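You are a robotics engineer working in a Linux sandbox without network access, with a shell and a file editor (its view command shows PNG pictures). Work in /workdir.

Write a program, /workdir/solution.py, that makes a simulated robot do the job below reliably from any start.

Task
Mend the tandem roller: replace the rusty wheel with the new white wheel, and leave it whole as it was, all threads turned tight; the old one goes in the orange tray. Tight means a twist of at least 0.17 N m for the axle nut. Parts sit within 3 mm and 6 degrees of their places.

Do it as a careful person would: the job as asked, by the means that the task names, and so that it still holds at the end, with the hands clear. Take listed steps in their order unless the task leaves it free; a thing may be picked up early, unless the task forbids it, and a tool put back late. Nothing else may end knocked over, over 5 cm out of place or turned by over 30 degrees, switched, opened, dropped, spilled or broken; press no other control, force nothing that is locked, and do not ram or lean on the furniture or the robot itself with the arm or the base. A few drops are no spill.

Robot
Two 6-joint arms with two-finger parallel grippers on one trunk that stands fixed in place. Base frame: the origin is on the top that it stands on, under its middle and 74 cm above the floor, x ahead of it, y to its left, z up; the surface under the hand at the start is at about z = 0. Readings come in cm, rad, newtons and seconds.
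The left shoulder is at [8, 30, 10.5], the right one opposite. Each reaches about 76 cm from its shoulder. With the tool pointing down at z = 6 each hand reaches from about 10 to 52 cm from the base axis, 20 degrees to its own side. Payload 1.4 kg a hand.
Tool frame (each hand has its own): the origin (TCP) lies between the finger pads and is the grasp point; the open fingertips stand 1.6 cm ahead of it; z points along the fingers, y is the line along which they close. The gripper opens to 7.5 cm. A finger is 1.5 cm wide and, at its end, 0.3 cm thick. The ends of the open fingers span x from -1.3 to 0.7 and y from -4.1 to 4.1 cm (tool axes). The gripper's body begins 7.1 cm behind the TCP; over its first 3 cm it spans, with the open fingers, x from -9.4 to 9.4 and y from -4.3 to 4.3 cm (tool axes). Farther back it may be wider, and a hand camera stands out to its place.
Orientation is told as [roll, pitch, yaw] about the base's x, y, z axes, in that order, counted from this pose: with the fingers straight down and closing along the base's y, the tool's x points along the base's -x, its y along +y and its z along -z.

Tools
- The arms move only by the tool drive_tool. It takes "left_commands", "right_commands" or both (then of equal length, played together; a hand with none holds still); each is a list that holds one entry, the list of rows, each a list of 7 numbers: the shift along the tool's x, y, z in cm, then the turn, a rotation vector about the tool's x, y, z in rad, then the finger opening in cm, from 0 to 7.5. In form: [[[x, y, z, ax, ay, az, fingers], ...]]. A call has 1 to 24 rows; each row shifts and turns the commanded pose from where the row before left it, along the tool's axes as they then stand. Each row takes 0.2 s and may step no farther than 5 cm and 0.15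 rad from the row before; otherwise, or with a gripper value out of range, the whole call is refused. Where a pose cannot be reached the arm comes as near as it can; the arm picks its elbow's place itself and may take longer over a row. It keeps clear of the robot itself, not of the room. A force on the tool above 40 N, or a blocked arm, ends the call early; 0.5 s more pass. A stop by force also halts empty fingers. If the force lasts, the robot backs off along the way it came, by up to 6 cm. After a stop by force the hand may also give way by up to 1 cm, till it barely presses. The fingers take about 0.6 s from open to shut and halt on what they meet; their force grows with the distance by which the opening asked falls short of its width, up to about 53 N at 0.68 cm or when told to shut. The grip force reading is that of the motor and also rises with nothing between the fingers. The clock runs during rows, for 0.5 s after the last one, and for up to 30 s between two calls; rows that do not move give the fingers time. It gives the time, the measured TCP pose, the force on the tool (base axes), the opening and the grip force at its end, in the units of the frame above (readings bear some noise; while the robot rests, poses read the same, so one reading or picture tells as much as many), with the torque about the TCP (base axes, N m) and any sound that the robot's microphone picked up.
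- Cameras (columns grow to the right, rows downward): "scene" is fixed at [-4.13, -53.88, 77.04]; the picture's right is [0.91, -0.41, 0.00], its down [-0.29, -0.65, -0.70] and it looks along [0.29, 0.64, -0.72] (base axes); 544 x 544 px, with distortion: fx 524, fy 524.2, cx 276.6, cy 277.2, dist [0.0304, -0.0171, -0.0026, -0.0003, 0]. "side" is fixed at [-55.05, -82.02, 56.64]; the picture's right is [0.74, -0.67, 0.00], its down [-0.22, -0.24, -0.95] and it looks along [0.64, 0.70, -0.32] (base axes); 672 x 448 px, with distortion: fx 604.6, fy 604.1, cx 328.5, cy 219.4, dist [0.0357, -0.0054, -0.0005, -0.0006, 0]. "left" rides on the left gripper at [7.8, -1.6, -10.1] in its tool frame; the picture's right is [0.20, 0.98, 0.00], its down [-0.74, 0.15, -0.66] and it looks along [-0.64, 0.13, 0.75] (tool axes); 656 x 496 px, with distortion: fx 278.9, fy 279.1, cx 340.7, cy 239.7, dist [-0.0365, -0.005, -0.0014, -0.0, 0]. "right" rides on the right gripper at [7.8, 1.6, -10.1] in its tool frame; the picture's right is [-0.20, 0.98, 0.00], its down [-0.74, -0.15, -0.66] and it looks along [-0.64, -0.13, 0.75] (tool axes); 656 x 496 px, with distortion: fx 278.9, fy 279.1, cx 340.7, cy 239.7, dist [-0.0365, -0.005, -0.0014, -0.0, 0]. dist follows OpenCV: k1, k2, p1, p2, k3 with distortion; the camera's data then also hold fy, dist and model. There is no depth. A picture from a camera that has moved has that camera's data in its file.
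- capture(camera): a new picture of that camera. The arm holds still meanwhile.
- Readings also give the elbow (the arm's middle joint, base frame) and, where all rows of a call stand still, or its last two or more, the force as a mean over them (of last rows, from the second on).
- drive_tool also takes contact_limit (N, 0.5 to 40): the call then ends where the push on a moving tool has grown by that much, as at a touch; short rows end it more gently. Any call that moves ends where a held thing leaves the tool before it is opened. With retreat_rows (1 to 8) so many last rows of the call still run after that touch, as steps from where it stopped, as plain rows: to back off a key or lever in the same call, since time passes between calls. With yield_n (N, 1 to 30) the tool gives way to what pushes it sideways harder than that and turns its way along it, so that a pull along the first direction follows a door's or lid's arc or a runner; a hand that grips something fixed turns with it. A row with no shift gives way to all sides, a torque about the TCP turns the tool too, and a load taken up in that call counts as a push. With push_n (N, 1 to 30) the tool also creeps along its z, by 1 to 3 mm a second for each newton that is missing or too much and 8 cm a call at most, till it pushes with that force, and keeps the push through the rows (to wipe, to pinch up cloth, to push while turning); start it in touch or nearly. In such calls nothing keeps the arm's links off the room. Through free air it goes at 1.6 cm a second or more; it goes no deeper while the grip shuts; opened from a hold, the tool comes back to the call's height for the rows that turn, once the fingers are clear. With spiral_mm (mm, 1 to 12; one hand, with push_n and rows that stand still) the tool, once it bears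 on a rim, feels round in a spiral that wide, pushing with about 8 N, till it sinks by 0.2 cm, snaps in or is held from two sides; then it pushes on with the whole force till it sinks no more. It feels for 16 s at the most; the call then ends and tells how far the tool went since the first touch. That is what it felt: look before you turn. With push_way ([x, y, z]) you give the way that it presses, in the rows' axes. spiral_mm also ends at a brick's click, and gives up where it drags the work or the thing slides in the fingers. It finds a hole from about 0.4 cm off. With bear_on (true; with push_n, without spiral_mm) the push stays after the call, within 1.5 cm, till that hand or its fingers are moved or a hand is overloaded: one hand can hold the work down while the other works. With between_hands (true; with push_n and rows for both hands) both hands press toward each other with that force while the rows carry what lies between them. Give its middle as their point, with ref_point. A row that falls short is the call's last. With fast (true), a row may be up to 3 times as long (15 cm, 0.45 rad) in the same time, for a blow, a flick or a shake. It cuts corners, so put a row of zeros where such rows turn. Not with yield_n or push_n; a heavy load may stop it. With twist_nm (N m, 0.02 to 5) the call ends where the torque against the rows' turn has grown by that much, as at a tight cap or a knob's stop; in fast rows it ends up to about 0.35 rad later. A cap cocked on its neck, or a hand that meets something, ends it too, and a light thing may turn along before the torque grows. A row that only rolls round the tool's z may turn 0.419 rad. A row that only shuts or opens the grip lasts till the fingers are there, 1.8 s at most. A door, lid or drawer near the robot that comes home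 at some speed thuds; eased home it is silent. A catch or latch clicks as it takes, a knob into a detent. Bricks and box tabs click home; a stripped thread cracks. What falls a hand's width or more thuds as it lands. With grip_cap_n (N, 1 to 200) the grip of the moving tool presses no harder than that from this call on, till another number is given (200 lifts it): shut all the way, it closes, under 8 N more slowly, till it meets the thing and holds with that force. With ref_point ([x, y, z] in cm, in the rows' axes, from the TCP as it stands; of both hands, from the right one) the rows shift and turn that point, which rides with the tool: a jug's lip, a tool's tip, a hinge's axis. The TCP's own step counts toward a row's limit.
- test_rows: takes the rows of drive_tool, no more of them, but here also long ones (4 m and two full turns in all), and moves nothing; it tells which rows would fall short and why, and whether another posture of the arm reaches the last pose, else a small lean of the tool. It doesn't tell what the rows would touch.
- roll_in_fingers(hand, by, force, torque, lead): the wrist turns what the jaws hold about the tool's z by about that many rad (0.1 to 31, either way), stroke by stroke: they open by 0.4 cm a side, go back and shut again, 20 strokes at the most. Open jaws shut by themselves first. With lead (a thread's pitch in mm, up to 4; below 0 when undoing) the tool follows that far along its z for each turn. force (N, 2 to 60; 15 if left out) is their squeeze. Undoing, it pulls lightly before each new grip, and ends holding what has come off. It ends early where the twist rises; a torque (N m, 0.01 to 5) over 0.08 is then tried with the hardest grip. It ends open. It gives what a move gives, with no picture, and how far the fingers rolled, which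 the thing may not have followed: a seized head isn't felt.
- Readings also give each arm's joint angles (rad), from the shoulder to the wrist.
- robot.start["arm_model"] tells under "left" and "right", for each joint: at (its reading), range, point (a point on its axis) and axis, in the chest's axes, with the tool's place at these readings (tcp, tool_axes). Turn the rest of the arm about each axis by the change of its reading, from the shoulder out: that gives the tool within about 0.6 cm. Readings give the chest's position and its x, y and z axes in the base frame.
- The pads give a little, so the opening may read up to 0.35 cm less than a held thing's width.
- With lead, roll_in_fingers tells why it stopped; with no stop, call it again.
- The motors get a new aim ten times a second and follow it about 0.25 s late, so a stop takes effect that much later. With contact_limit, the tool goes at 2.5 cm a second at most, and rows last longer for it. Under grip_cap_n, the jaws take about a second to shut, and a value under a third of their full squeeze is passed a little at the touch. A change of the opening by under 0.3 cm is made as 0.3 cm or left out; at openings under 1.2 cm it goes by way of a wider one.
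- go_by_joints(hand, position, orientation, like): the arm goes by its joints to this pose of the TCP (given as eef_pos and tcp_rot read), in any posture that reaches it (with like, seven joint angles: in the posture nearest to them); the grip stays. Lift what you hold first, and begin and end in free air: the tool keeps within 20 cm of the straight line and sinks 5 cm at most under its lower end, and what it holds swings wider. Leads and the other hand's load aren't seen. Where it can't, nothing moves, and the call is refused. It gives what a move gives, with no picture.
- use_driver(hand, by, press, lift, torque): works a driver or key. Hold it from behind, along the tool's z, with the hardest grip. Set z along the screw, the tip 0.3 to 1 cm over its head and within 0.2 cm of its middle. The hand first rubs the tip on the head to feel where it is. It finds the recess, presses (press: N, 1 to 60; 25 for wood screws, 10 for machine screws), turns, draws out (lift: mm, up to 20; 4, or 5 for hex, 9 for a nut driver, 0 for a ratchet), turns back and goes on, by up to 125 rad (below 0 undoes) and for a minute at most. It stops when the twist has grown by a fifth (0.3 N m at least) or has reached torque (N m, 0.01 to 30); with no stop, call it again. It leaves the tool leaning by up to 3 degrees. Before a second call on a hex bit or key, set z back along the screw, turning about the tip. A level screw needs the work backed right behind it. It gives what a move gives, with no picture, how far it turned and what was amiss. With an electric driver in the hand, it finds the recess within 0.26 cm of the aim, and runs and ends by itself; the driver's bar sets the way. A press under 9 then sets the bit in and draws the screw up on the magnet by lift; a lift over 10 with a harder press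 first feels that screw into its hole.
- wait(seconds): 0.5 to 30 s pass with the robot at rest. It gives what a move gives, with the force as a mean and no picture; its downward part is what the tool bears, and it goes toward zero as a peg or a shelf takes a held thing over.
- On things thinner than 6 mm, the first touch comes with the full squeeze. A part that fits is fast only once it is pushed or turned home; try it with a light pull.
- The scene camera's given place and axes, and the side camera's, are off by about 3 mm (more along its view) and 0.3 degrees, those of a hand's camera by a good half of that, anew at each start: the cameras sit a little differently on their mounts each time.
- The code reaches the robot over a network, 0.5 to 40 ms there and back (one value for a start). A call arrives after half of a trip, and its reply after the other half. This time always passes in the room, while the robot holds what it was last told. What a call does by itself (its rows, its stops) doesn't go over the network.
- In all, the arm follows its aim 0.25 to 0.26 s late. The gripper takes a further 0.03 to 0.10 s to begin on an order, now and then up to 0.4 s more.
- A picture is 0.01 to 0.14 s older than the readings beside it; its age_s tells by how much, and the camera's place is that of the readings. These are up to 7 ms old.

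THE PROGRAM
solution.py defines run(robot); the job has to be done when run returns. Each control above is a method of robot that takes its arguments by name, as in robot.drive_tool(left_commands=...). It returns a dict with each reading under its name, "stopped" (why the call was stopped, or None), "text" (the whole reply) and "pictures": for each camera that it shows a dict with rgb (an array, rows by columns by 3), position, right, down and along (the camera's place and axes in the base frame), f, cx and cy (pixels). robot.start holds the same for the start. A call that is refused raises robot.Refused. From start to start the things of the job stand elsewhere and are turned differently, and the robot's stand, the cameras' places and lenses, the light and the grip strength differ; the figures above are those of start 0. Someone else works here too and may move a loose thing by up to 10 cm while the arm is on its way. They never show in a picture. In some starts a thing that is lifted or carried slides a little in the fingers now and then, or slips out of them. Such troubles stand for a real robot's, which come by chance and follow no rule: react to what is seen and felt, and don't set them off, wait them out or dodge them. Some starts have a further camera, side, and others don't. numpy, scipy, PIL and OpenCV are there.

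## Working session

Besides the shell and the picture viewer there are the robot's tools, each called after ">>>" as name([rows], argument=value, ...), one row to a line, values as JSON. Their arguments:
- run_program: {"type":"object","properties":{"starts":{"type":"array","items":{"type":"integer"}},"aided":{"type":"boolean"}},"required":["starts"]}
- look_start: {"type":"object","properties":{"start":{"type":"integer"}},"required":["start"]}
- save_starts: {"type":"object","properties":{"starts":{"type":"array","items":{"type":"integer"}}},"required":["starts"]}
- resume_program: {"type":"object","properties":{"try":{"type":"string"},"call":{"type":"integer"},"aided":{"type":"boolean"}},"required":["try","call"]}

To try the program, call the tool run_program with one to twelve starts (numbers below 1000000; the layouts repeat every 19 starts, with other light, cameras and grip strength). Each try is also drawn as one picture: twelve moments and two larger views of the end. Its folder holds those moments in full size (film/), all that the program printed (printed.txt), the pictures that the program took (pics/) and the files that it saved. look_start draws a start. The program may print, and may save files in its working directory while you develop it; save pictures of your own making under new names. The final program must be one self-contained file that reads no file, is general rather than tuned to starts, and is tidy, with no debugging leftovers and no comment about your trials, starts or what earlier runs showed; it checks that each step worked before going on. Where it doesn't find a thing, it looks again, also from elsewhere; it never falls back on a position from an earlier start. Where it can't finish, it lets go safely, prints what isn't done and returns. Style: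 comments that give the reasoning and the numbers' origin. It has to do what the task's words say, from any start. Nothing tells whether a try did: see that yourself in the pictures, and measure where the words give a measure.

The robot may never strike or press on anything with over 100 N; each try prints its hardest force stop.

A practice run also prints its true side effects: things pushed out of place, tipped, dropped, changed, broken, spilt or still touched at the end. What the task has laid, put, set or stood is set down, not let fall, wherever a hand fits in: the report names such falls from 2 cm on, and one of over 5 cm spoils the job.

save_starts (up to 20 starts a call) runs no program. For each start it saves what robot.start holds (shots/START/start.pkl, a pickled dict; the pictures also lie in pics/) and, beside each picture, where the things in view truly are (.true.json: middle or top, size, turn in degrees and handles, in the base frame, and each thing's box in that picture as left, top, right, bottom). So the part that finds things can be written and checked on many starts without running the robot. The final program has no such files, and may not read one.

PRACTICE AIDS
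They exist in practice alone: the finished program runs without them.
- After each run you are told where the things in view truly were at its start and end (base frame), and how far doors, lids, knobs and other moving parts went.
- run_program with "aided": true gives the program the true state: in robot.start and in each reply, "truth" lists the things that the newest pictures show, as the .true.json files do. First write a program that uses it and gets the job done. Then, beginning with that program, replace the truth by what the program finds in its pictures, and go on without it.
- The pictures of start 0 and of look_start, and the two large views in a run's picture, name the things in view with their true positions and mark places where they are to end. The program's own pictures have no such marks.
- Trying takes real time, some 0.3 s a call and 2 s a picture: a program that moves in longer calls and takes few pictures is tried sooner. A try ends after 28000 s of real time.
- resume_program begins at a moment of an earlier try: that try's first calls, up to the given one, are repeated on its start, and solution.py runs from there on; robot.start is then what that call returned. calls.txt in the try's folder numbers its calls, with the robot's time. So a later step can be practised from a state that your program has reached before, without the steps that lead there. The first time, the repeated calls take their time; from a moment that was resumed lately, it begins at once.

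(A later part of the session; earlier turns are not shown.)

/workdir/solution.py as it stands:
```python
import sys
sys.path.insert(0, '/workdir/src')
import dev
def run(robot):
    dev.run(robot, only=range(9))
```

>>> run_program(starts=[500,503,506,513,517,520,526,529,532,536,543,549])

```text
start 500: the program ran to its end; ended at 677 s after 342 calls; force stops 0; side effects: none; picture: runs/049_start500/film.png
truly, at the start (base frame, cm): white wheel middle [32.8, 4.6, 2.4], turned -90.0 degrees; white wheel middle [21.1, 6.3, 0.8], turned -80.0 degrees; side plate middle [33.5, 1.0, 4.1], turned -90.0 degrees; axle nut middle [32.8, 4.6, 4.2], turned -90.0 degrees; axle nut middle [32.8, -2.6, 4.2], turned -90.0 degrees; rusty wheel middle [32.8, -2.6, 2.4], turned -90.0 degrees; orange tray top [32.8, -22.5, 0.4], turned -90.0 degrees; orange tray middle [32.8, -22.5, 1.5], turned -90.0 degrees; plate gasket middle [35.8, -43.5, 2.0], turned 0.0 degrees; leaflet middle [53.9, 11.8, 13.3], turned -77.0 degrees; parts board middle [33.8, -46.5, 0.9], turned -90.0 degrees; plate nut middle [22.0, -40.7, 1.5], turned -90.0 degrees; backplate middle [35.8, -50.7, 2.1], turned 0.0 degrees; door offcut middle [37.8, -69.0, 3.2], turned -90.0 degrees; leaflet middle [58.9, -69.0, 13.3], turned -90.0 degrees
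truly, at the end (base frame, cm): white wheel middle [32.8, 4.6, 2.4], turned -90.0 degrees; white wheel middle [32.8, -2.6, 2.4], turned -65.0 degrees; side plate middle [33.5, 1.1, 4.1], turned -90.0 degrees; axle nut middle [32.8, 4.6, 4.2], turned -54.0 degrees; axle nut middle [32.8, -2.6, 4.2], turned -96.0 degrees; rusty wheel middle [32.7, -22.5, 1.2], turned -165.0 degrees; orange tray top [32.8, -22.5, 0.4], turned -90.0 degrees; orange tray middle [32.8, -22.5, 1.5], turned -90.0 degrees; plate gasket middle [35.8, -43.5, 2.0], turned 0.0 degrees; parts board middle [33.8, -46.5, 0.9], turned -90.0 degrees; plate nut middle [22.0, -40.7, 1.5], turned -90.0 degrees; backplate middle [35.8, -50.7, 2.1], turned 0.0 degrees; leaflet middle [53.9, 11.8, 13.3], turned -77.0 degrees; door offcut middle [37.8, -69.0, 3.2], turned -90.0 degrees; leaflet middle [58.9, -69.0, 13.3], turned -90.0 degrees
The roller is mended.

start 503: the program ran to its end; ended at 676 s after 342 calls; force stops 0; side effects: none; picture: runs/049_start503/film.png
truly, at the start (base frame, cm): white wheel middle [32.8, 4.6, 2.4], turned -90.0 degrees; white wheel middle [23.2, 21.3, 0.8], turned 55.0 degrees; side plate middle [33.5, 1.0, 4.1], turned -90.0 degrees; axle nut middle [32.8, 4.6, 4.2], turned -90.0 degrees; axle nut middle [32.8, -2.6, 4.2], turned -90.0 degrees; rusty wheel middle [32.8, -2.6, 2.4], turned -90.0 degrees; orange tray top [32.8, -22.5, 0.4], turned -90.0 degrees; orange tray middle [32.8, -22.5, 1.5], turned -90.0 degrees; plate gasket middle [35.8, -43.5, 2.0], turned 0.0 degrees; parts board middle [33.8, -46.5, 0.9], turned -90.0 degrees; plate nut middle [22.0, -40.7, 1.5], turned -90.0 degrees; backplate middle [35.8, -50.7,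 2.1], turned 0.0 degrees; leaflet middle [53.0, -7.9, 13.3], turned -91.0 degrees; plate nut middle [22.0, -46.3, 1.5], turned -90.0 degrees; door offcut middle [37.8, -69.0, 3.2], turned -90.0 degrees; leaflet middle [58.9, -69.0, 13.3], turned -90.0 degrees
truly, at the end (base frame, cm): white wheel middle [32.8, 4.6, 2.4], turned -90.0 degrees; white wheel middle [32.8, -2.6, 2.4], turned 114.0 degrees; side plate middle [33.4, 1.0, 4.1], turned -90.0 degrees; axle nut middle [32.8, 4.6, 4.2], turned -49.0 degrees; axle nut middle [32.8, -2.6, 4.2], turned -112.0 degrees; rusty wheel middle [33.0, -22.5, 1.2], turned -135.0 degrees; orange tray top [32.8, -22.5, 0.4], turned -90.0 degrees; orange tray middle [32.8, -22.5, 1.5], turned -90.0 degrees; plate gasket middle [35.8, -43.5, 2.0], turned 0.0 degrees; parts board middle [33.8, -46.5, 0.9], turned -90.0 degrees; backplate middle [35.8, -50.7, 2.1], turned 0.0 degrees; plate nut middle [22.0, -40.7, 1.5], turned -90.0 degrees; leaflet middle [53.0, -7.9, 13.3], turned -91.0 degrees; plate nut middle [22.0, -46.3, 1.5], turned -90.0 degrees; door offcut middle [37.8, -69.0, 3.2], turned -90.0 degrees; leaflet middle [58.9, -69.0, 13.3], turned -90.0 degrees
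The roller is mended.

start 506: the program ran to its end; ended at 661 s after 324 calls; force stops 0; side effects: none; picture: runs/049_start506/film.png
truly, at the start (base frame, cm): white wheel middle [32.8, 14.6, 2.4], turned -90.0 degrees; white wheel middle [17.8, 8.9, 0.8], turned 7.0 degrees; side plate middle [33.5, 11.0, 4.1], turned -90.0 degrees; axle nut middle [32.8, 14.6, 4.2], turned -90.0 degrees; axle nut middle [32.8, 7.4, 4.2], turned -90.0 degrees; rusty wheel middle [32.8, 7.4, 2.4], turned -90.0 degrees; orange tray top [32.8, -12.5, 0.4], turned -90.0 degrees; plate gasket middle [35.8, -33.5, 2.0], turned 0.0 degrees; leaflet middle [52.4, 20.5, 13.3], turned -75.0 degrees; parts board middle [33.8, -36.5, 0.9], turned -90.0 degrees; backplate middle [35.8, -40.7, 2.1], turned 0.0 degrees; plate nut middle [22.0, -30.7, 1.5], turned -90.0 degrees; orange tray middle [32.8, -12.5, 1.5], turned -90.0 degrees; plate nut middle [22.0, -36.3, 1.5], turned -90.0 degrees; thumb turn middle [22.0, -42.1, 1.9], turned -90.0 degrees; door offcut middle [37.8, -59.0, 3.2], turned -90.0 degrees
truly, at the end (base frame, cm): white wheel middle [32.8, 14.6, 2.4], turned -90.0 degrees; white wheel middle [32.8, 7.4, 2.4], turned -22.0 degrees; side plate middle [33.5, 11.0, 4.1], turned -90.0 degrees; axle nut middle [32.8, 14.6, 4.2], turned -43.0 degrees; axle nut middle [32.8, 7.4, 4.2], turned 11.0 degrees; rusty wheel middle [32.6, -12.5, 1.2], turned 4.0 degrees; orange tray top [32.8, -12.5, 0.4], turned -90.0 degrees; plate gasket middle [35.8, -33.5, 2.0], turned 0.0 degrees; parts board middle [33.8, -36.5, 0.9], turned -90.0 degrees; backplate middle [35.8, -40.7, 2.1], turned 0.0 degrees; plate nut middle [22.0, -30.7, 1.5],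 turned -90.0 degrees; orange tray middle [32.8, -12.5, 1.5], turned -90.0 degrees; plate nut middle [22.0, -36.3, 1.5], turned -90.0 degrees; thumb turn middle [22.0, -42.1, 1.9], turned -90.0 degrees; leaflet middle [52.4, 20.5, 13.3], turned -75.0 degrees; door offcut middle [37.8, -59.0, 3.2], turned -90.0 degrees
Trouble: the left hand stopped in row 10 (left hand): the held thing left the tool; the commanded pose is now the measured one.
The roller is mended.

start 513: the program ran to its end; ended at 768 s after 373 calls; force stops 0; side effects: none; picture: runs/049_start513/film.png
truly, at the start (base frame, cm): white wheel middle [32.8, 4.6, 2.4], turned -90.0 degrees; white wheel middle [18.0, 23.2, 0.8], turned -49.0 degrees; side plate middle [33.5, 1.0, 4.1], turned -90.0 degrees; axle nut middle [32.8, 4.6, 4.2], turned -90.0 degrees; axle nut middle [32.8, -2.6, 4.2], turned -90.0 degrees; rusty wheel middle [32.8, -2.6, 2.4], turned -90.0 degrees; orange tray top [32.8, -22.5, 0.4], turned -90.0 degrees; orange tray middle [32.8, -22.5, 1.5], turned -90.0 degrees; plate gasket middle [35.8, -43.5, 2.0], turned 0.0 degrees; parts board middle [33.8, -46.5, 0.9], turned -90.0 degrees; plate nut middle [22.0, -40.7, 1.5], turned -90.0 degrees; backplate middle [35.8, -50.7, 2.1], turned 0.0 degrees; plate nut middle [22.0, -46.3, 1.5], turned -90.0 degrees; thumb turn middle [22.0, -52.1, 1.9], turned -90.0 degrees; leaflet middle [59.7, 1.9, 13.3], turned -90.0 degrees; door offcut middle [37.8, -69.0, 3.2], turned -90.0 degrees
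truly, at the end (base frame, cm): white wheel middle [32.8, 4.6, 2.4], turned -90.0 degrees; white wheel middle [32.8, -2.6, 2.4], turned -18.0 degrees; side plate middle [33.5, 1.0, 4.1], turned -90.0 degrees; axle nut middle [32.8, 4.6, 4.2], turned -3.0 degrees; axle nut middle [32.8, -2.6, 4.2], turned 78.0 degrees; rusty wheel middle [32.7, -22.4, 1.2], turned -135.0 degrees; orange tray top [32.8, -22.5, 0.4], turned -90.0 degrees; orange tray middle [32.8, -22.5, 1.5], turned -90.0 degrees; plate gasket middle [35.8, -43.5, 2.0], turned 0.0 degrees; parts board middle [33.8, -46.5, 0.9], turned -90.0 degrees; plate nut middle [22.0, -40.7, 1.5], turned -90.0 degrees; backplate middle [35.8, -50.7, 2.1], turned 0.0 degrees; plate nut middle [22.0, -46.3, 1.5], turned -90.0 degrees; thumb turn middle [22.0, -52.1, 1.9], turned -90.0 degrees; leaflet middle [59.7, 1.9, 13.3], turned -90.0 degrees; door offcut middle [37.8, -69.0, 3.2], turned -90.0 degrees
The roller is mended.

start 517: the program ran to its end; ended at 629 s after 309 calls; force stops 0; side effects: none; picture: runs/049_start517/film.png
truly, at the start (base frame, cm): white wheel middle [32.8, 14.6, 2.4], turned -90.0 degrees; white wheel middle [42.8, 15.4, 0.8], turned -155.0 degrees; side plate middle [33.5, 11.0, 4.1], turned -90.0 degrees; axle nut middle [32.8, 14.6, 4.2], turned -90.0 degrees; axle nut middle [32.8, 7.4, 4.2], turned -90.0 degrees; rusty wheel middle [32.8, 7.4, 2.4], turned -90.0 degrees; orange tray top [32.8, -12.5, 0.4], turned -90.0 degrees; plate gasket middle [35.8, -33.5, 2.0], turned 0.0 degrees; parts board middle [33.8, -36.5, 0.9], turned -90.0 degrees; backplate middle [35.8, -40.7, 2.1], turned 0.0 degrees; plate nut middle [22.0, -30.7, 1.5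], turned -90.0 degrees; leaflet middle [59.3, 19.6, 13.3], turned -91.0 degrees; orange tray middle [32.8, -12.5, 1.5], turned -90.0 degrees; plate nut middle [22.0, -36.3, 1.5], turned -90.0 degrees; thumb turn middle [22.0, -42.1, 1.9], turned -90.0 degrees; door offcut middle [37.8, -59.0, 3.2], turned -90.0 degrees
truly, at the end (base frame, cm): white wheel middle [32.8, 14.6, 2.4], turned -90.0 degrees; white wheel middle [32.8, 7.4, 2.4], turned -126.0 degrees; side plate middle [33.6, 11.0, 4.1], turned -90.0 degrees; axle nut middle [32.8, 14.6, 4.2], turned 136.0 degrees; axle nut middle [32.8, 7.4, 4.2], turned -10.0 degrees; rusty wheel middle [32.8, -12.6, 1.2], turned 0.0 degrees; orange tray top [32.8, -12.5, 0.4], turned -90.0 degrees; plate gasket middle [35.8, -33.5, 2.0], turned 0.0 degrees; parts board middle [33.8, -36.5, 0.9], turned -90.0 degrees; backplate middle [35.8, -40.7, 2.1], turned 0.0 degrees; leaflet middle [59.3, 19.6, 13.3], turned -91.0 degrees; plate nut middle [22.0, -30.7, 1.5], turned -90.0 degrees; orange tray middle [32.8, -12.5, 1.5], turned -90.0 degrees; plate nut middle [22.0, -36.3, 1.5], turned -90.0 degrees; thumb turn middle [22.0, -42.1, 1.9], turned -90.0 degrees; door offcut middle [37.8, -59.0, 3.2], turned -90.0 degrees
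The roller is mended.

start 520: the program ran to its end; ended at 676 s after 365 calls; force stops 0; side effects: none; picture: runs/049_start520/film.png
truly, at the start (base frame, cm): white wheel middle [37.8, 4.6, 2.4], turned -90.0 degrees; white wheel middle [26.6, -4.2, 0.8], turned -7.0 degrees; side plate middle [38.5, 1.0, 4.1], turned -90.0 degrees; axle nut middle [37.8, 4.6, 4.2], turned -90.0 degrees; axle nut middle [37.8, -2.6, 4.2], turned -90.0 degrees; rusty wheel middle [37.8, -2.6, 2.4], turned -90.0 degrees; orange tray top [37.8, -22.5, 0.4], turned -90.0 degrees; orange tray middle [37.8, -22.5, 1.5], turned -90.0 degrees; plate gasket middle [40.8, -43.5, 2.0], turned 0.0 degrees; plate nut middle [27.0, -40.7, 1.5], turned -90.0 degrees; parts board middle [38.8, -46.5, 0.9], turned -90.0 degrees; backplate middle [40.8, -50.7, 2.1], turned 0.0 degrees; plate nut middle [27.0, -46.3, 1.5], turned -90.0 degrees; thumb turn middle [27.0, -52.1, 1.9], turned -90.0 degrees; leaflet middle [60.5, -7.4, 13.3], turned -94.0 degrees; door offcut middle [42.8, -69.0, 3.2], turned -90.0 degrees
truly, at the end (base frame, cm): white wheel middle [37.8, 4.6, 2.4], turned -90.0 degrees; white wheel middle [37.8, -2.5, 2.4], turned -111.0 degrees; side plate middle [38.5, 1.1, 4.1], turned -89.0 degrees; axle nut middle [37.8, 4.6, 4.2], turned -6.0 degrees; axle nut middle [37.8, -2.6, 4.2], turned 20.0 degrees; rusty wheel middle [37.6, -22.6, 1.2], turned -15.0 degrees; orange tray top [37.8, -22.5, 0.4], turned -90.0 degrees; orange tray middle [37.8, -22.5, 1.5], turned -90.0 degrees; plate gasket middle [40.8, -43.5, 2.0], turned 0.0 degrees; plate nut middle [27.0, -40.7, 1.5], turned -90.0 degrees; parts board middle [38.8, -46.5,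 0.9], turned -90.0 degrees; backplate middle [40.8, -50.7, 2.1], turned 0.0 degrees; plate nut middle [27.0, -46.3, 1.5], turned -90.0 degrees; thumb turn middle [27.0, -52.1, 1.9], turned -90.0 degrees; leaflet middle [60.5, -7.4, 13.3], turned -94.0 degrees; door offcut middle [42.8, -69.0, 3.2], turned -90.0 degrees
The roller is mended.

start 526: the program ran to its end; ended at 675 s after 339 calls; force stops 0; side effects: none; picture: runs/049_start526/film.png
truly, at the start (base frame, cm): white wheel middle [27.8, 4.6, 2.4], turned -90.0 degrees; white wheel middle [19.9, 23.0, 0.8], turned -100.0 degrees; side plate middle [28.5, 1.0, 4.1], turned -90.0 degrees; axle nut middle [27.8, 4.6, 4.2], turned -90.0 degrees; axle nut middle [27.8, -2.6, 4.2], turned -90.0 degrees; rusty wheel middle [27.8, -2.6, 2.4], turned -90.0 degrees; orange tray top [27.8, -22.5, 0.4], turned -90.0 degrees; orange tray middle [27.8, -22.5, 1.5], turned -90.0 degrees; plate gasket middle [30.8, -43.5, 2.0], turned 0.0 degrees; parts board middle [28.8, -46.5, 0.9], turned -90.0 degrees; backplate middle [30.8, -50.7, 2.1], turned 0.0 degrees; plate nut middle [17.0, -40.7, 1.5], turned -90.0 degrees; plate nut middle [17.0, -46.3, 1.5], turned -90.0 degrees; leaflet middle [51.4, -0.5, 13.3], turned -92.0 degrees; thumb turn middle [17.0, -52.1, 1.9], turned -90.0 degrees; door offcut middle [32.8, -69.0, 3.2], turned -90.0 degrees
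truly, at the end (base frame, cm): white wheel middle [27.8, 4.6, 2.4], turned -90.0 degrees; white wheel middle [27.9, -2.6, 2.4], turned 169.0 degrees; side plate middle [28.6, 1.0, 4.1], turned -90.0 degrees; axle nut middle [27.8, 4.6, 4.2], turned -30.0 degrees; axle nut middle [27.8, -2.6, 4.2], turned -55.0 degrees; rusty wheel middle [27.7, -22.6, 1.2], turned -135.0 degrees; orange tray top [27.8, -22.5, 0.4], turned -90.0 degrees; orange tray middle [27.8, -22.5, 1.5], turned -90.0 degrees; plate gasket middle [30.8, -43.5, 2.0], turned 0.0 degrees; parts board middle [28.8, -46.5, 0.9], turned -90.0 degrees; backplate middle [30.8, -50.7, 2.1], turned 0.0 degrees; plate nut middle [17.0, -40.7, 1.5], turned -90.0 degrees; plate nut middle [17.0, -46.3, 1.5], turned -90.0 degrees; leaflet middle [51.4, -0.5, 13.3], turned -92.0 degrees; thumb turn middle [17.0, -52.1, 1.9], turned -90.0 degrees; door offcut middle [32.8, -69.0, 3.2], turned -90.0 degrees
The roller is mended.

start 529: the program ran to its end; ended at 709 s after 350 calls; force stops 0; side effects: none; picture: runs/049_start529/film.png
truly, at the start (base frame, cm): white wheel middle [27.8, 4.6, 2.4], turned -90.0 degrees; white wheel middle [11.0, 7.1, 0.8], turned -127.0 degrees; side plate middle [28.5, 1.0, 4.1], turned -90.0 degrees; axle nut middle [27.8, 4.6, 4.2], turned -90.0 degrees; axle nut middle [27.8, -2.6, 4.2], turned -90.0 degrees; rusty wheel middle [27.8, -2.6, 2.4], turned -90.0 degrees; orange tray top [27.8, -22.5, 0.4], turned -90.0 degrees; orange tray middle [27.8, -22.5, 1.5], turned -90.0 degrees; plate gasket middle [30.8, -43.5, 2.0], turned 0.0 degrees; parts board middle [28.8, -46.5, 0.9], turned -90.0 degrees; backplate middle [30.8, -50.7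, 2.1], turned 0.0 degrees; plate nut middle [17.0, -40.7, 1.5], turned -90.0 degrees; leaflet middle [51.0, 0.0, 13.3], turned -91.0 degrees; door offcut middle [32.8, -69.0, 3.2], turned -90.0 degrees; leaflet middle [53.9, -69.0, 13.3], turned -90.0 degrees
truly, at the end (base frame, cm): white wheel middle [27.8, 4.6, 2.4], turned -90.0 degrees; white wheel middle [27.8, -2.6, 2.4], turned -37.0 degrees; side plate middle [28.6, 1.0, 4.1], turned -90.0 degrees; axle nut middle [27.8, 4.6, 4.2], turned 3.0 degrees; axle nut middle [27.8, -2.6, 4.2], turned -54.0 degrees; rusty wheel middle [27.9, -22.5, 1.2], turned -131.0 degrees; orange tray top [27.8, -22.5, 0.4], turned -90.0 degrees; orange tray middle [27.8, -22.5, 1.5], turned -90.0 degrees; plate gasket middle [30.8, -43.5, 2.0], turned 0.0 degrees; parts board middle [28.8, -46.5, 0.9], turned -90.0 degrees; backplate middle [30.8, -50.7, 2.1], turned 0.0 degrees; plate nut middle [17.0, -40.7, 1.5], turned -90.0 degrees; leaflet middle [51.0, 0.0, 13.3], turned -91.0 degrees; door offcut middle [32.8, -69.0, 3.2], turned -90.0 degrees; leaflet middle [53.9, -69.0, 13.3], turned -90.0 degrees
Trouble: the left hand stopped in row 5 (left hand): the held thing left the tool; the commanded pose is now the measured one.
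The roller is mended.

start 532: the program ran to its end; ended at 683 s after 343 calls; force stops 0; side effects: none; picture: runs/049_start532/film.png
truly, at the start (base frame, cm): white wheel middle [32.8, 4.6, 2.4], turned -90.0 degrees; white wheel middle [18.0, 23.2, 0.8], turned -49.0 degrees; side plate middle [33.5, 1.0, 4.1], turned -90.0 degrees; axle nut middle [32.8, 4.6, 4.2], turned -90.0 degrees; axle nut middle [32.8, -2.6, 4.2], turned -90.0 degrees; rusty wheel middle [32.8, -2.6, 2.4], turned -90.0 degrees; orange tray top [32.8, -22.5, 0.4], turned -90.0 degrees; orange tray middle [32.8, -22.5, 1.5], turned -90.0 degrees; plate gasket middle [35.8, -43.5, 2.0], turned 0.0 degrees; parts board middle [33.8, -46.5, 0.9], turned -90.0 degrees; plate nut middle [22.0, -40.7, 1.5], turned -90.0 degrees; backplate middle [35.8, -50.7, 2.1], turned 0.0 degrees; plate nut middle [22.0, -46.3, 1.5], turned -90.0 degrees; thumb turn middle [22.0, -52.1, 1.9], turned -90.0 degrees; leaflet middle [59.7, 1.9, 13.3], turned -90.0 degrees; door offcut middle [37.8, -69.0, 3.2], turned -90.0 degrees
truly, at the end (base frame, cm): white wheel middle [32.8, 4.6, 2.4], turned -90.0 degrees; white wheel middle [32.8, -2.6, 2.4], turned -19.0 degrees; side plate middle [33.5, 1.0, 4.1], turned -90.0 degrees; axle nut middle [32.8, 4.6, 4.2], turned -53.0 degrees; axle nut middle [32.8, -2.6, 4.2], turned 59.0 degrees; rusty wheel middle [32.7, -22.5, 1.2], turned -135.0 degrees; orange tray top [32.8, -22.5, 0.4], turned -90.0 degrees; orange tray middle [32.8, -22.5, 1.5], turned -90.0 degrees; plate gasket middle [35.8, -43.5, 2.0], turned 0.0 degrees; parts board middle [33.8, -46.5, 0.9], turned -90.0 degrees; plate nut middle [22.0, -40.7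, 1.5], turned -90.0 degrees; backplate middle [35.8, -50.7, 2.1], turned 0.0 degrees; plate nut middle [22.0, -46.3, 1.5], turned -90.0 degrees; thumb turn middle [22.0, -52.1, 1.9], turned -90.0 degrees; leaflet middle [59.7, 1.9, 13.3], turned -90.0 degrees; door offcut middle [37.8, -69.0, 3.2], turned -90.0 degrees
The roller is mended.

start 536: the program ran to its end; ended at 664 s after 337 calls; force stops 0; side effects: none; picture: runs/049_start536/film.png
truly, at the start (base frame, cm): white wheel middle [32.8, 14.6, 2.4], turned -90.0 degrees; white wheel middle [42.8, 15.4, 0.8], turned -155.0 degrees; side plate middle [33.5, 11.0, 4.1], turned -90.0 degrees; axle nut middle [32.8, 14.6, 4.2], turned -90.0 degrees; axle nut middle [32.8, 7.4, 4.2], turned -90.0 degrees; rusty wheel middle [32.8, 7.4, 2.4], turned -90.0 degrees; orange tray top [32.8, -12.5, 0.4], turned -90.0 degrees; plate gasket middle [35.8, -33.5, 2.0], turned 0.0 degrees; parts board middle [33.8, -36.5, 0.9], turned -90.0 degrees; backplate middle [35.8, -40.7, 2.1], turned 0.0 degrees; plate nut middle [22.0, -30.7, 1.5], turned -90.0 degrees; leaflet middle [59.3, 19.6, 13.3], turned -91.0 degrees; orange tray middle [32.8, -12.5, 1.5], turned -90.0 degrees; plate nut middle [22.0, -36.3, 1.5], turned -90.0 degrees; thumb turn middle [22.0, -42.1, 1.9], turned -90.0 degrees; door offcut middle [37.8, -59.0, 3.2], turned -90.0 degrees
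truly, at the end (base frame, cm): white wheel middle [32.8, 14.6, 2.4], turned -90.0 degrees; white wheel middle [32.8, 7.4, 2.4], turned -125.0 degrees; side plate middle [33.5, 11.0, 4.1], turned -90.0 degrees; axle nut middle [32.8, 14.6, 4.2], turned -40.0 degrees; axle nut middle [32.8, 7.4, 4.2], turned 28.0 degrees; rusty wheel middle [32.6, -12.6, 1.2], turned 1.0 degrees; orange tray top [32.8, -12.5, 0.4], turned -90.0 degrees; plate gasket middle [35.8, -33.5, 2.0], turned 0.0 degrees; parts board middle [33.8, -36.5, 0.9], turned -90.0 degrees; backplate middle [35.8, -40.7, 2.1], turned 0.0 degrees; plate nut middle [22.0, -30.7, 1.5], turned -90.0 degrees; orange tray middle [32.8, -12.5, 1.5], turned -90.0 degrees; plate nut middle [22.0, -36.3, 1.5], turned -90.0 degrees; leaflet middle [59.3, 19.6, 13.3], turned -91.0 degrees; thumb turn middle [22.0, -42.1, 1.9], turned -90.0 degrees; door offcut middle [37.8, -59.0, 3.2], turned -90.0 degrees
The roller is mended.

start 543: the program ran to its end; ended at 661 s after 330 calls; force stops 0; side effects: none; picture: runs/049_start543/film.png
truly, at the start (base frame, cm): white wheel middle [32.8, 14.6, 2.4], turned -90.0 degrees; white wheel middle [21.5, 8.7, 0.8], turned -63.0 degrees; side plate middle [33.5, 11.0, 4.1], turned -90.0 degrees; axle nut middle [32.8, 14.6, 4.2], turned -90.0 degrees; axle nut middle [32.8, 7.4, 4.2], turned -90.0 degrees; rusty wheel middle [32.8, 7.4, 2.4], turned -90.0 degrees; orange tray top [32.8, -12.5, 0.4], turned -90.0 degrees; plate gasket middle [35.8, -33.5, 2.0], turned 0.0 degrees; parts board middle [33.8, -36.5, 0.9], turned -90.0 degrees; backplate middle [35.8, -40.7, 2.1], turned 0.0 degrees; plate nut middle [22.0, -30.7, 1.5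], turned -90.0 degrees; orange tray middle [32.8, -12.5, 1.5], turned -90.0 degrees; plate nut middle [22.0, -36.3, 1.5], turned -90.0 degrees; leaflet middle [55.9, 14.2, 13.3], turned -84.0 degrees; thumb turn middle [22.0, -42.1, 1.9], turned -90.0 degrees; door offcut middle [37.8, -59.0, 3.2], turned -90.0 degrees
truly, at the end (base frame, cm): white wheel middle [32.8, 14.6, 2.4], turned -90.0 degrees; white wheel middle [32.8, 7.4, 2.4], turned -78.0 degrees; side plate middle [33.4, 11.0, 4.1], turned -90.0 degrees; axle nut middle [32.8, 14.6, 4.2], turned -43.0 degrees; axle nut middle [32.8, 7.4, 4.2], turned 5.0 degrees; rusty wheel middle [32.7, -12.6, 1.2], turned 0.0 degrees; orange tray top [32.8, -12.5, 0.4], turned -90.0 degrees; plate gasket middle [35.8, -33.5, 2.0], turned 0.0 degrees; parts board middle [33.8, -36.5, 0.9], turned -90.0 degrees; backplate middle [35.8, -40.7, 2.1], turned 0.0 degrees; plate nut middle [22.0, -30.7, 1.5], turned -90.0 degrees; orange tray middle [32.8, -12.5, 1.5], turned -90.0 degrees; plate nut middle [22.0, -36.3, 1.5], turned -90.0 degrees; leaflet middle [55.9, 14.2, 13.3], turned -84.0 degrees; thumb turn middle [22.0, -42.1, 1.9], turned -90.0 degrees; door offcut middle [37.8, -59.0, 3.2], turned -90.0 degrees
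The roller is mended.

start 549: the program ran to its end; ended at 657 s after 344 calls; force stops 0; side effects: none; picture: runs/049_start549/film.png
truly, at the start (base frame, cm): white wheel middle [37.8, 9.6, 2.4], turned -90.0 degrees; white wheel middle [21.5, 18.6, 0.8], turned 46.0 degrees; side plate middle [38.5, 6.0, 4.1], turned -90.0 degrees; axle nut middle [37.8, 9.6, 4.2], turned -90.0 degrees; axle nut middle [37.8, 2.4, 4.2], turned -90.0 degrees; rusty wheel middle [37.8, 2.4, 2.4], turned -90.0 degrees; orange tray top [37.8, -17.5, 0.4], turned -90.0 degrees; plate gasket middle [40.8, -38.5, 2.0], turned 0.0 degrees; orange tray middle [37.8, -17.5, 1.5], turned -90.0 degrees; parts board middle [38.8, -41.5, 0.9], turned -90.0 degrees; plate nut middle [27.0, -35.7, 1.5], turned -90.0 degrees; backplate middle [40.8, -45.7, 2.1], turned 0.0 degrees; plate nut middle [27.0, -41.3, 1.5], turned -90.0 degrees; thumb turn middle [27.0, -47.1, 1.9], turned -90.0 degrees; leaflet middle [62.1, 10.3, 13.3], turned -94.0 degrees; door offcut middle [42.8, -64.0, 3.2], turned -90.0 degrees
truly, at the end (base frame, cm): white wheel middle [37.8, 9.6, 2.4], turned -90.0 degrees; white wheel middle [37.8, 2.4, 2.4], turned 121.0 degrees; side plate middle [38.6, 6.0, 4.1], turned -90.0 degrees; axle nut middle [37.8, 9.6, 4.2], turned -42.0 degrees; axle nut middle [37.8, 2.4, 4.2], turned -17.0 degrees; rusty wheel middle [37.7, -17.5, 1.2], turned -15.0 degrees; orange tray top [37.8, -17.5, 0.4], turned -90.0 degrees; plate gasket middle [40.8, -38.5, 2.0], turned 0.0 degrees; orange tray middle [37.8, -17.5, 1.5], turned -90.0 degrees; parts board middle [38.8, -41.5, 0.9], turned -90.0 degrees; plate nut middle [27.0, -35.7, 1.5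], turned -90.0 degrees; backplate middle [40.8, -45.7, 2.1], turned 0.0 degrees; plate nut middle [27.0, -41.3, 1.5], turned -90.0 degrees; thumb turn middle [27.0, -47.1, 1.9], turned -90.0 degrees; leaflet middle [62.1, 10.3, 13.3], turned -94.0 degrees; door offcut middle [42.8, -64.0, 3.2], turned -90.0 degrees
The roller is mended.
```

```bash
cd /workdir && sed -n 1,420p solution.py
```

```text
"""Mend a tandem roller: swap its rusty wheel for the spare white one.

The thumb nuts come off and go on the table, then the side plate; the rusty wheel goes in the tray,
the spare on its stud; plate and nuts go back, and the nuts are tightened.

The motors' readings are degrees off, while the parts fit within a millimetre or two. So the roller,
which is bolted down, serves as a gauge: each picture from a hand that shows it corrects that arm's
model, and a held part is measured in the same picture. Lengths are in cm, angles in rad.
"""
from contextlib import suppress

import cv2
import numpy as np
from scipy.spatial.transform import Rotation

X, Y, Z = np.eye(3)


class Trouble(Exception):
    """A step did not work out."""


# ---------------------------------------------------------------------------------------- geometry

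def turn(vector):
    """Rotation matrix of a rotation vector."""
    return cv2.Rodrigues(np.asarray(vector, float))[0]


def turn_vector(matrix):
    return Rotation.from_matrix(matrix).as_rotvec()


def unit(v):
    return v / np.maximum(np.linalg.norm(v, axis=-1, keepdims=True), 1e-12)


def wrap(angle):
    return (angle + np.pi) % (2 * np.pi) - np.pi


class Pose:
    """A rigid frame: position p and axes R (columns). Calling it takes points out of the frame."""

    def __init__(self, p=(0, 0, 0), R=np.eye(3)):
        self.p, self.R = np.array(p, float), np.array(R, float)

    def __mul__(self, other):
        return Pose(self.p + self.R @ other.p, self.R @ other.R)

    def __call__(self, points):
        return np.asarray(points, float) @ self.R.T + self.p

    @property
    def inv(self):
        return Pose(-self.R.T @ self.p, self.R.T)

    @property
    def yaw(self):
        """Heading of the y axis, which stays level both in a lying part and in a pitched hand."""
        return np.arctan2(-self.R[0, 1], self.R[1, 1])

    @property
    def tilt(self):
        return np.arccos(min(1.0, abs(self.R[2, 2])))

    def moved(self, shift=(0, 0, 0), spin=(0, 0, 0)):
        """Shifted, and turned about its own origin, both in the outer axes."""
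        return Pose(self.p + shift, turn(spin) @ self.R)

    def gap(self, other):
        """The shift and spin that lead from this pose to the other."""
        return np.r_[other.p - self.p, turn_vector(other.R @ self.R.T)]

    def apart(self, other):
        """Distance as seen from above."""
        return np.hypot(*(other.p - self.p)[:2])


def level(p, yaw=0.0):
    return Pose(p, turn(Z * yaw))


class Solid:
    """An upright prism: a rectangle round (x, y), grown by a radius, up to a height."""

    def __init__(self, x=0.0, y=0.0, half=(0, 0), radius=0.0, top=0.0):
        self.middle, self.half, self.radius, self.top = np.array([x, y]), np.array(half), radius, top

    def distance(self, points):
        """Level distance from the wall, below 0 inside."""
        d = np.abs(points[..., :2] - self.middle) - self.half
        return np.linalg.norm(np.maximum(d, 0), axis=-1) + np.minimum(d.max(-1), 0) - self.radius


def grid(xs, ys, z=0.0):
    return np.stack(np.broadcast_arrays(xs[:, None], ys[None, :], z), -1)


# ------------------------------------------------------------------------------------------ seeing

STEP = 0.25  # cell of the plan view: about one pixel of the fixed cameras
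TABLE = grid(np.arange(0, 58, STEP), np.arange(-44, 48, STEP))  # what either hand can reach

# How the colour changes across an edge, going outward, as weights of red, green and blue.
LIGHTER = np.ones(3) / 3
BLUER = np.array([-0.5, 0.0, 0.5])
GREYER = np.array([-0.4, 0.0, 0.6])  # zero on the tan table, lit or shaded; below zero on brass and orange
REDDER = np.array([1.0, 0.0, 0.0])  # both rust and white stand out from black in red
ANYHOW = np.zeros(3)  # shiny steel may be lighter or darker than what is next to it


class View:
    """A picture with its camera. free marks the pixels that show the room, not the hand itself."""

    def __init__(self, picture):
        self.rgb = cv2.GaussianBlur(picture["rgb"].astype(np.float32), (0, 0), 0.6)  # against grain
        self.soft = cv2.GaussianBlur(self.rgb, (0, 0), 2.0)
        u, _, vt = np.linalg.svd(np.array([picture[k] for k in ("right", "down", "along")]).T)
        self.pose = Pose(picture["position"], u @ vt)
        self.f = np.array([picture["f"], picture.get("fy", picture["f"])])
        self.c = np.array([picture["cx"], picture["cy"]]) - 0.5  # OpenCV counts from a pixel's middle
        self.dist = np.array(picture.get("dist", np.zeros(5)), float)
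        self.whole = np.pad(np.ones(np.array(self.rgb.shape[:2]) - 6, np.uint8), 3)
        self.free = self.whole.copy()
        self.table = None  # the bare table's colour in this camera

    def pixels(self, points):
        """Pixels of points in the camera's frame. The clips keep the lens polynomial from folding back."""
        depth = np.maximum(points[..., 2], 1e-3)
        x, y = np.clip(points[..., 0] / depth, -2, 2), np.clip(points[..., 1] / depth, -2, 2)
        k1, k2, p1, p2, k3 = self.dist[:5]
        r = x * x + y * y
        s = np.minimum(r, 3.0)
        g = 1 + s * (k1 + s * (k2 + s * k3))
        return self.c + self.f * np.stack([x * g + 2 * p1 * x * y + p2 * (r + 2 * x * x),
                                           y * g + 2 * p2 * x * y + p1 * (r + 2 * y * y)], -1)

    def project(self, points):
        return self.pixels(self.pose.inv(points))

    @staticmethod
    def sample(image, uv):
        flat = uv.reshape(len(uv), -1, 2).astype(np.float32)
        out = cv2.remap(image, flat, None, cv2.INTER_LINEAR, borderMode=cv2.BORDER_CONSTANT)
        return out.reshape(uv.shape[:-1] + image.shape[2:])

    def sees(self, uv):
        return self.sample(self.free, uv) > 0

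    def blank(self, points, rim=7):
        """Leaves out the pixels covered by the hull of points in the camera's frame."""
        hull = cv2.convexHull(self.pixels(points).round().astype(np.int32))
        cv2.fillConvexPoly(self.free, hull, 0)
        cv2.polylines(self.free, [hull], True, 0, rim)

    def table_colour(self):
        """The usual colour of what looks tan on the table; casts make its blue 0.6 to 0.85 of its red."""
        uv = self.project(TABLE[::2, ::2])
        rgb = self.sample(self.rgb, uv)[self.sees(uv)]
        tan = rgb[(rgb[:, 2] > 0.55 * rgb[:, 0]) & (rgb[:, 2] < 0.87 * rgb[:, 0]) & (rgb[:, 0] > 60)]
        return np.median(tan if len(tan) else self.rgb.reshape(-1, 3), 0)

    def colours(self, points):
        """What is seen at points, as a mask for each colour, and which points are seen at all.

        Colours are log ratios to the table's, which cancels the light and the camera's cast. Each limit
        lies about midway between the table and the stuff: white and steel are 0.2 bluer, the base 0.9
        darker, the clamps 1.0 bluer, brass and orange 0.4 to 1.0 less blue, orange and rust 0.35 less green.
        """
        uv = self.project(points)
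        ratio = np.log((self.sample(self.rgb, uv) + 3) / (self.table + 3))
        light, blue, green = ratio.mean(-1), ratio[..., 2] - ratio[..., 0], ratio[..., 1] - ratio[..., 0]
        return {"dark": (light < -0.5) & (blue > 0.0),
                "grey": (light > -0.55) & (blue > 0.09) & (blue < 0.55),  # steel, or white in the shade
                "white": (light > -0.15) & (blue > 0.08) & (blue < 0.55),
                "blue": blue > 0.55,
                "brass": (blue < -0.22) & (green > 0.33 * blue),
                "orange": (blue < -0.55) & (green < -0.27),
                "rust": (blue > -0.7) & (green < -0.17) & (light < -0.25),
                "table": (np.abs(blue + 0.02) < 0.13) & (np.abs(green) < 0.1) & (light > -0.9)}, self.sees(uv)


def sightings(view, thing, height):
    """Where the thing may stand on a surface of that height: poses, the likeliest first.

    The picture is redrawn from above. The thing's marks (a colour that is, or is not, in a band along some
    walls) are matched at each place and heading, and their shares multiplied, which asks for all of them.
    A thing that has been lost may lie anyhow, so then a patch of its colour will do.
    """
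    masks, seen = view.colours(TABLE + Z * (height + thing.face))
    marks = [(thing.colour, *thing.marks[0][1:])] if thing.lost else thing.marks
    around = ("table", True) if height == 0 and not thing.lost else (marks[0][0], False)
    marks = marks + [(*around, thing.solids[:1], 0.8, 0.8 + thing.yard)]
    matches = [np.where(seen, masks[colour] == wanted, 0.45).astype(np.float32)  # what is hidden is in doubt
               for colour, wanted, *_ in marks]
    cells = int((thing.extent + thing.yard + 1) / STEP)
    reach = np.arange(-cells, cells + 1) * STEP
    best, heading = np.zeros(seen.shape), np.zeros(seen.shape)
    for yaw in [0.0] if thing.round else np.arange(-np.pi / 2, np.pi / 2, np.pi / 36):
        local, score = level((0, 0, 0), yaw).inv(grid(reach, reach)), 1.0
        for match, (_, _, solids, near, far) in zip(matches, marks):
            distance = np.min([solid.distance(local) for solid in solids], 0)
            band = ((distance > near) & (distance < far)).astype(np.float32)
            score = score * cv2.filter2D(match, -1, band / band.sum())
        heading, best = np.where(score > best, yaw, heading), np.maximum(score, best)
    poses = []
    while best.max() > thing.least and len(poses) < 5:
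        cell = np.unravel_index(best.argmax(), best.shape)
        poses.append(level(TABLE[cell] + Z * height, heading[cell]))
        best[np.linalg.norm(TABLE - TABLE[cell], axis=-1) < thing.extent + 1] = 0
    return poses


def likeness(view, thing, pose):
    """How much of what is seen of the thing's face has its colour, if it lies at pose."""
    _, _, solids, near, far = thing.marks[0]
    reach = np.arange(-thing.extent, thing.extent, STEP)
    squarely = unit(pose.inv(view.pose.p))[2]  # seen from the side, its middle plane stands in for its face
    points = grid(reach, reach, thing.middle[2] + squarely * (thing.face - thing.middle[2]))
    distance = solids[0].distance(points)
    masks, seen = view.colours(pose(points))
    seen &= (distance > near) & (distance < far)
    return (masks[thing.colour] & seen).sum() / max(seen.sum(), 10)


def edges(points, tangents, outwards, change):
    """Edge samples as rows of 12: place, tangent, outward way, change of colour."""
    return np.hstack([np.broadcast_to(a, np.shape(points)) for a in (points, tangents, outwards, change)])


def line(a, b, outward, change, step=0.4):
    a, b = np.array(a, float), np.array(b, float)
    n = max(1, round(np.linalg.norm(b - a) / step))
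    return edges(a + np.outer((np.arange(n) + 0.5) / n, b - a), unit(b - a), outward, change)


def circle(centre, radius, change, count):
    angles = np.arange(count) * 2 * np.pi / count
    out = np.c_[np.cos(angles), np.sin(angles), 0 * angles]
    return edges(np.array(centre) + radius * out, np.cross(Z, out), out, change)


def box_outline(low, high, eye, change, step=0.4, corner=0.2):
    """A box's silhouette: the foot of the walls that face the eye, the top of the others."""
    rows = []
    for axis in (0, 1):
        for side, wall in ((-1, low[axis]), (1, high[axis])):
            a, b = np.array(low) + corner, np.array(high) - corner
            a[axis] = b[axis] = wall
            a[2] = b[2] = low[2] if (eye[axis] - wall) * side > 0 else high[2]
            rows.append(line(a, b, side * np.eye(3)[axis], change, step))
    return np.vstack(rows)


def facing(rows, eye):
    return ((eye - rows[:, :3]) * rows[:, 6:9]).sum(1) > 0


def broadside(rows, eye):
    """The rows that do not run along their line of sight, where a picture shows no length."""
    return rows[np.abs((rows[:, 3:6] * unit(eye - rows[:, :3])).sum(1)) < 0.8]


def cylinder_outline(radius, low, high, eye, change, count):
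    """An upright cylinder's silhouette: part of each rim, and the two flanks."""
    rows = []
    for z, way in ((low, -1), (high, 1)):
        rim = circle((0, 0, z), radius, change, count)
        rows.append(rim[facing(rim, eye) != ((eye[2] - z) * way > 0)] + np.eye(12)[8] * way)
        out = turn(Z * way * np.arccos(radius / max(np.hypot(*eye[:2]), radius))) @ unit(eye * (1, 1, 0))
        rows.append(line(radius * out + low * Z, radius * out + high * Z, out, change, 0.2))
    return broadside(np.vstack(rows), eye)


def off_cylinder(rows, eye, radius, low, high):
    """The rows that are seen neither through nor against the cylinder."""
    points = rows[:, None, :3] + np.linspace(-2, 2, 40)[:, None] * unit(eye - rows[:, :3])[:, None]
    x, y, z = np.moveaxis(points, -1, 0)
    return rows[~((np.hypot(x, y) < radius) & (z > low) & (z < high)).any(1)]


def unhidden(rows, eye, boxes):
    """The rows whose line of sight passes through none of the boxes."""
    points, keep = rows[:, :3], np.ones(len(rows), bool)
    way = eye - points + 1e-9
    for low, high in boxes:
        a, b = (np.array(low) - points) / way, (np.array(high) - points) / way
        enter, leave = np.minimum(a, b).max(1), np.maximum(a, b).min(1)
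        keep &= (enter > leave) | (leave < 0)
    return rows[keep]


def lay(view, rows, pose):
    """Pixels and outward normals of edge samples; pose is the thing's in the camera's frame."""
    uv, ahead, outside = (view.pixels(pose(rows[:, :3] + 0.01 * d)) for d in (0, rows[:, 3:6], rows[:, 6:9]))
    normal = unit(ahead - uv)[:, ::-1] * (1, -1)
    return uv, normal * np.where(((outside - uv) * normal).sum(1) < 0, -1, 1)[:, None]


def seek(view, uv, normal, change, reach):
    """Looks up to reach pixels along each normal for the steepest fitting edge, near ones preferred."""
    steps = np.arange(-reach - 1, reach + 1.1, 0.5)
    across = np.array([-1.2, 0, 1.2])[:, None] * (normal[:, ::-1] * (1, -1))[:, None, None]
    probes = uv[:, None, None] + steps[:, None, None] * normal[:, None, None] + across
    profile = view.sample(view.rgb, probes).mean(2)
    rise = profile[:, 2:] - profile[:, :-2]
    slope = np.where(change.any(1)[:, None], (rise * change[:, None]).sum(2), np.abs(rise).mean(2))
    slope[~view.sees(probes[:, 1:-1, 1])] = 0
    a, b, c, steps = slope[:, :-2], slope[:, 1:-1], slope[:, 2:], steps[2:-2]
    merit = np.where((b >= a) & (b >= c), b, 0) / (1 + (steps / reach) ** 2)
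    i, k = np.arange(len(uv)), merit.argmax(1)
    a, b, c = a[i, k], b[i, k], c[i, k]
    offset = steps[k] + 0.25 * (a - c) / np.minimum(a - 2 * b + c, -1e-6)  # a parabola's peak
    return offset, (merit[i, k] > 0) & (b > 2.0)  # 2 grey levels a pixel is above the grain


class Fit:
    """Lays an outline onto a picture's edges, coarse to fine, by robust least squares.

    place(x) gives the thing's pose in the camera's frame, spread how far each x may be from 0. The result
    is x, with the count and share of the outline's visible samples that lie on an edge; evidence is that count
    less the count of the others.
    """

    def __init__(self, view, outline, place, spread, reaches, start=None):
        prior = np.array(spread, float) ** -2
        x = np.zeros(len(prior)) if start is None else np.array(start, float)
        for reach in reaches:
            rows = outline(place(x).inv.p)
            uv, normal = lay(view, rows, place(x))
            seen = view.sees(uv) if len(rows) else np.zeros(0, bool)
            self.count, self.share, self.evidence = 0, 0.0, 0
            if seen.sum() < 6:
                break
            rows, uv, normal = rows[seen], uv[seen], normal[seen]
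            offset, found = seek(view, uv, normal, rows[:, 9:], reach)
            goal = uv + offset[:, None] * normal

            def miss(values):
                return ((view.pixels(place(values)(rows[:, :3])) - goal) * normal).sum(1)

            slope = np.stack([miss(x + 1e-4 * d) - miss(x) for d in np.eye(len(x))], 1) / 1e-4
            for scale in reach * np.array([0.5, 0.3, 0.2, 0.2]):
                r = miss(x)
                weight = found / (1 + (r / scale) ** 2) ** 2 / (2 * scale) ** 2
                x = x - np.linalg.solve(slope.T @ (weight[:, None] * slope) + np.diag(prior),
                                        slope.T @ (weight * r) + prior * x)
            # The outlines are true to about 0.05 cm, which counts in close pictures.
            good = found & (np.abs(miss(x)) < max(0.7, 0.055 * view.f[0] / np.linalg.norm(place(x).p)))
            self.count, self.share, self.evidence = good.sum(), good.mean(), good.sum() - (~good).sum()
        self.x = x


def best_of(fits):
    return max(filter(None, fits), key=lambda fit: fit.evidence, default=None)


def fit_thing(view, thing, guess, spread, axes=np.eye(3), reaches=(10, 6, 4, 3, 2, 2)):
    """Fits the thing near the guess; spread holds three shifts and three spins in the given axes."""
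    def pose(x):
        return guess.moved(axes @ x[:3], axes @ x[3:])

    camera = view.pose.inv
    fit = Fit(view, thing.outline, lambda x: camera * pose(x), spread, reaches)
    fit.pose = pose(fit.x)
    return fit


def best_shift(view, rows, pose, reach):
    """Slides an outline up to reach pixels over the picture. Gives the best score, and that shift as slopes."""
    uv, normal = lay(view, rows, pose)
    shifts = grid(*[np.linspace(-reach, reach, 31)] * 2)[..., :2].reshape(-1, 2)
    at, change = uv[:, None] + shifts, rows[:, None, 9:]
    step = view.sample(view.soft, at + 3 * normal[:, None]) - view.sample(view.soft, at - 3 * normal[:, None])
    slope = np.where(change.any(2), (step * change).sum(2), np.abs(step).mean(2))
    score = (np.clip(slope, -20, 20) * view.sees(at)).sum(0)  # each sample has one vote, however sharp its edge
    return score.max(), shifts[score.argmax()] / view.f


def tumbles(view, thing, guess):
    """Poses in which the thing may lean, stand on edge or lie on its head, each where it fits best near guess."""
    middle, eye = guess(thing.middle), view.pose.p
    sight = view.pose.inv(middle)

    def seen_at(shift, rise, R):
        ray = view.pose.R @ (sight / sight[2] + (*shift, 0))
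        return Pose(eye + ray * (middle[2] + rise - eye[2]) / ray[2], R) * Pose(-thing.middle)

    for tilt, rise in thing.tumbles:
        for heading in np.arange(12 if tilt < 3 else 1) * np.pi / 6:
            pose = seen_at((0, 0), rise, turn(turn(Z * heading) @ X * tilt) @ guess.R)
            shift = best_shift(view, thing.outline(pose.inv(eye)), view.pose.inv * pose, 40)[1]  # 2 cm from close by
            yield seen_at(shift, rise, pose.R)


def fit_camera(view, roller, lost):
    """The camera's true pose from the roller's outline. A lost camera may be 6 degrees and 2 cm off."""
    def place(x):
        return view.pose.moved(x[:3], x[3:]).inv * roller.pose

    starts = [np.zeros(6)]
    if lost:
        # 45 pixels are 9 degrees. Try shifts and rolls of the whole outline, and start from the best.
        rows = roller.outline(place(starts[0]).inv.p)
        ranked = []
        for roll in np.radians([-6, -3, 0, 3, 6]):
            score, (du, dv) = best_shift(view, rows, place(np.r_[0, 0, 0, view.pose.R[:, 2] * roll]), 45)
            ranked.append((score, np.r_[0, 0, 0, view.pose.R @ (dv, -du, roll)]))
        starts += [x for _, x in sorted(ranked, key=lambda pair: -pair[0])[:3]]
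    spread = [1.5] * 3 + [0.08] * 3 if lost else [0.25] * 3 + [0.012] * 3
    fit = max((Fit(view, roller.outline, place, spread, (12, 8, 5, 3, 2, 2), x) for x in starts),
              key=lambda fit: fit.count)
    fit.pose = view.pose.moved(fit.x[:3], fit.x[3:])
    return fit


# -------------------------------------------------------------------------------------- the things
# All sizes are the parts' own, measured in close pictures. A thing's origin lies in its underside.
```

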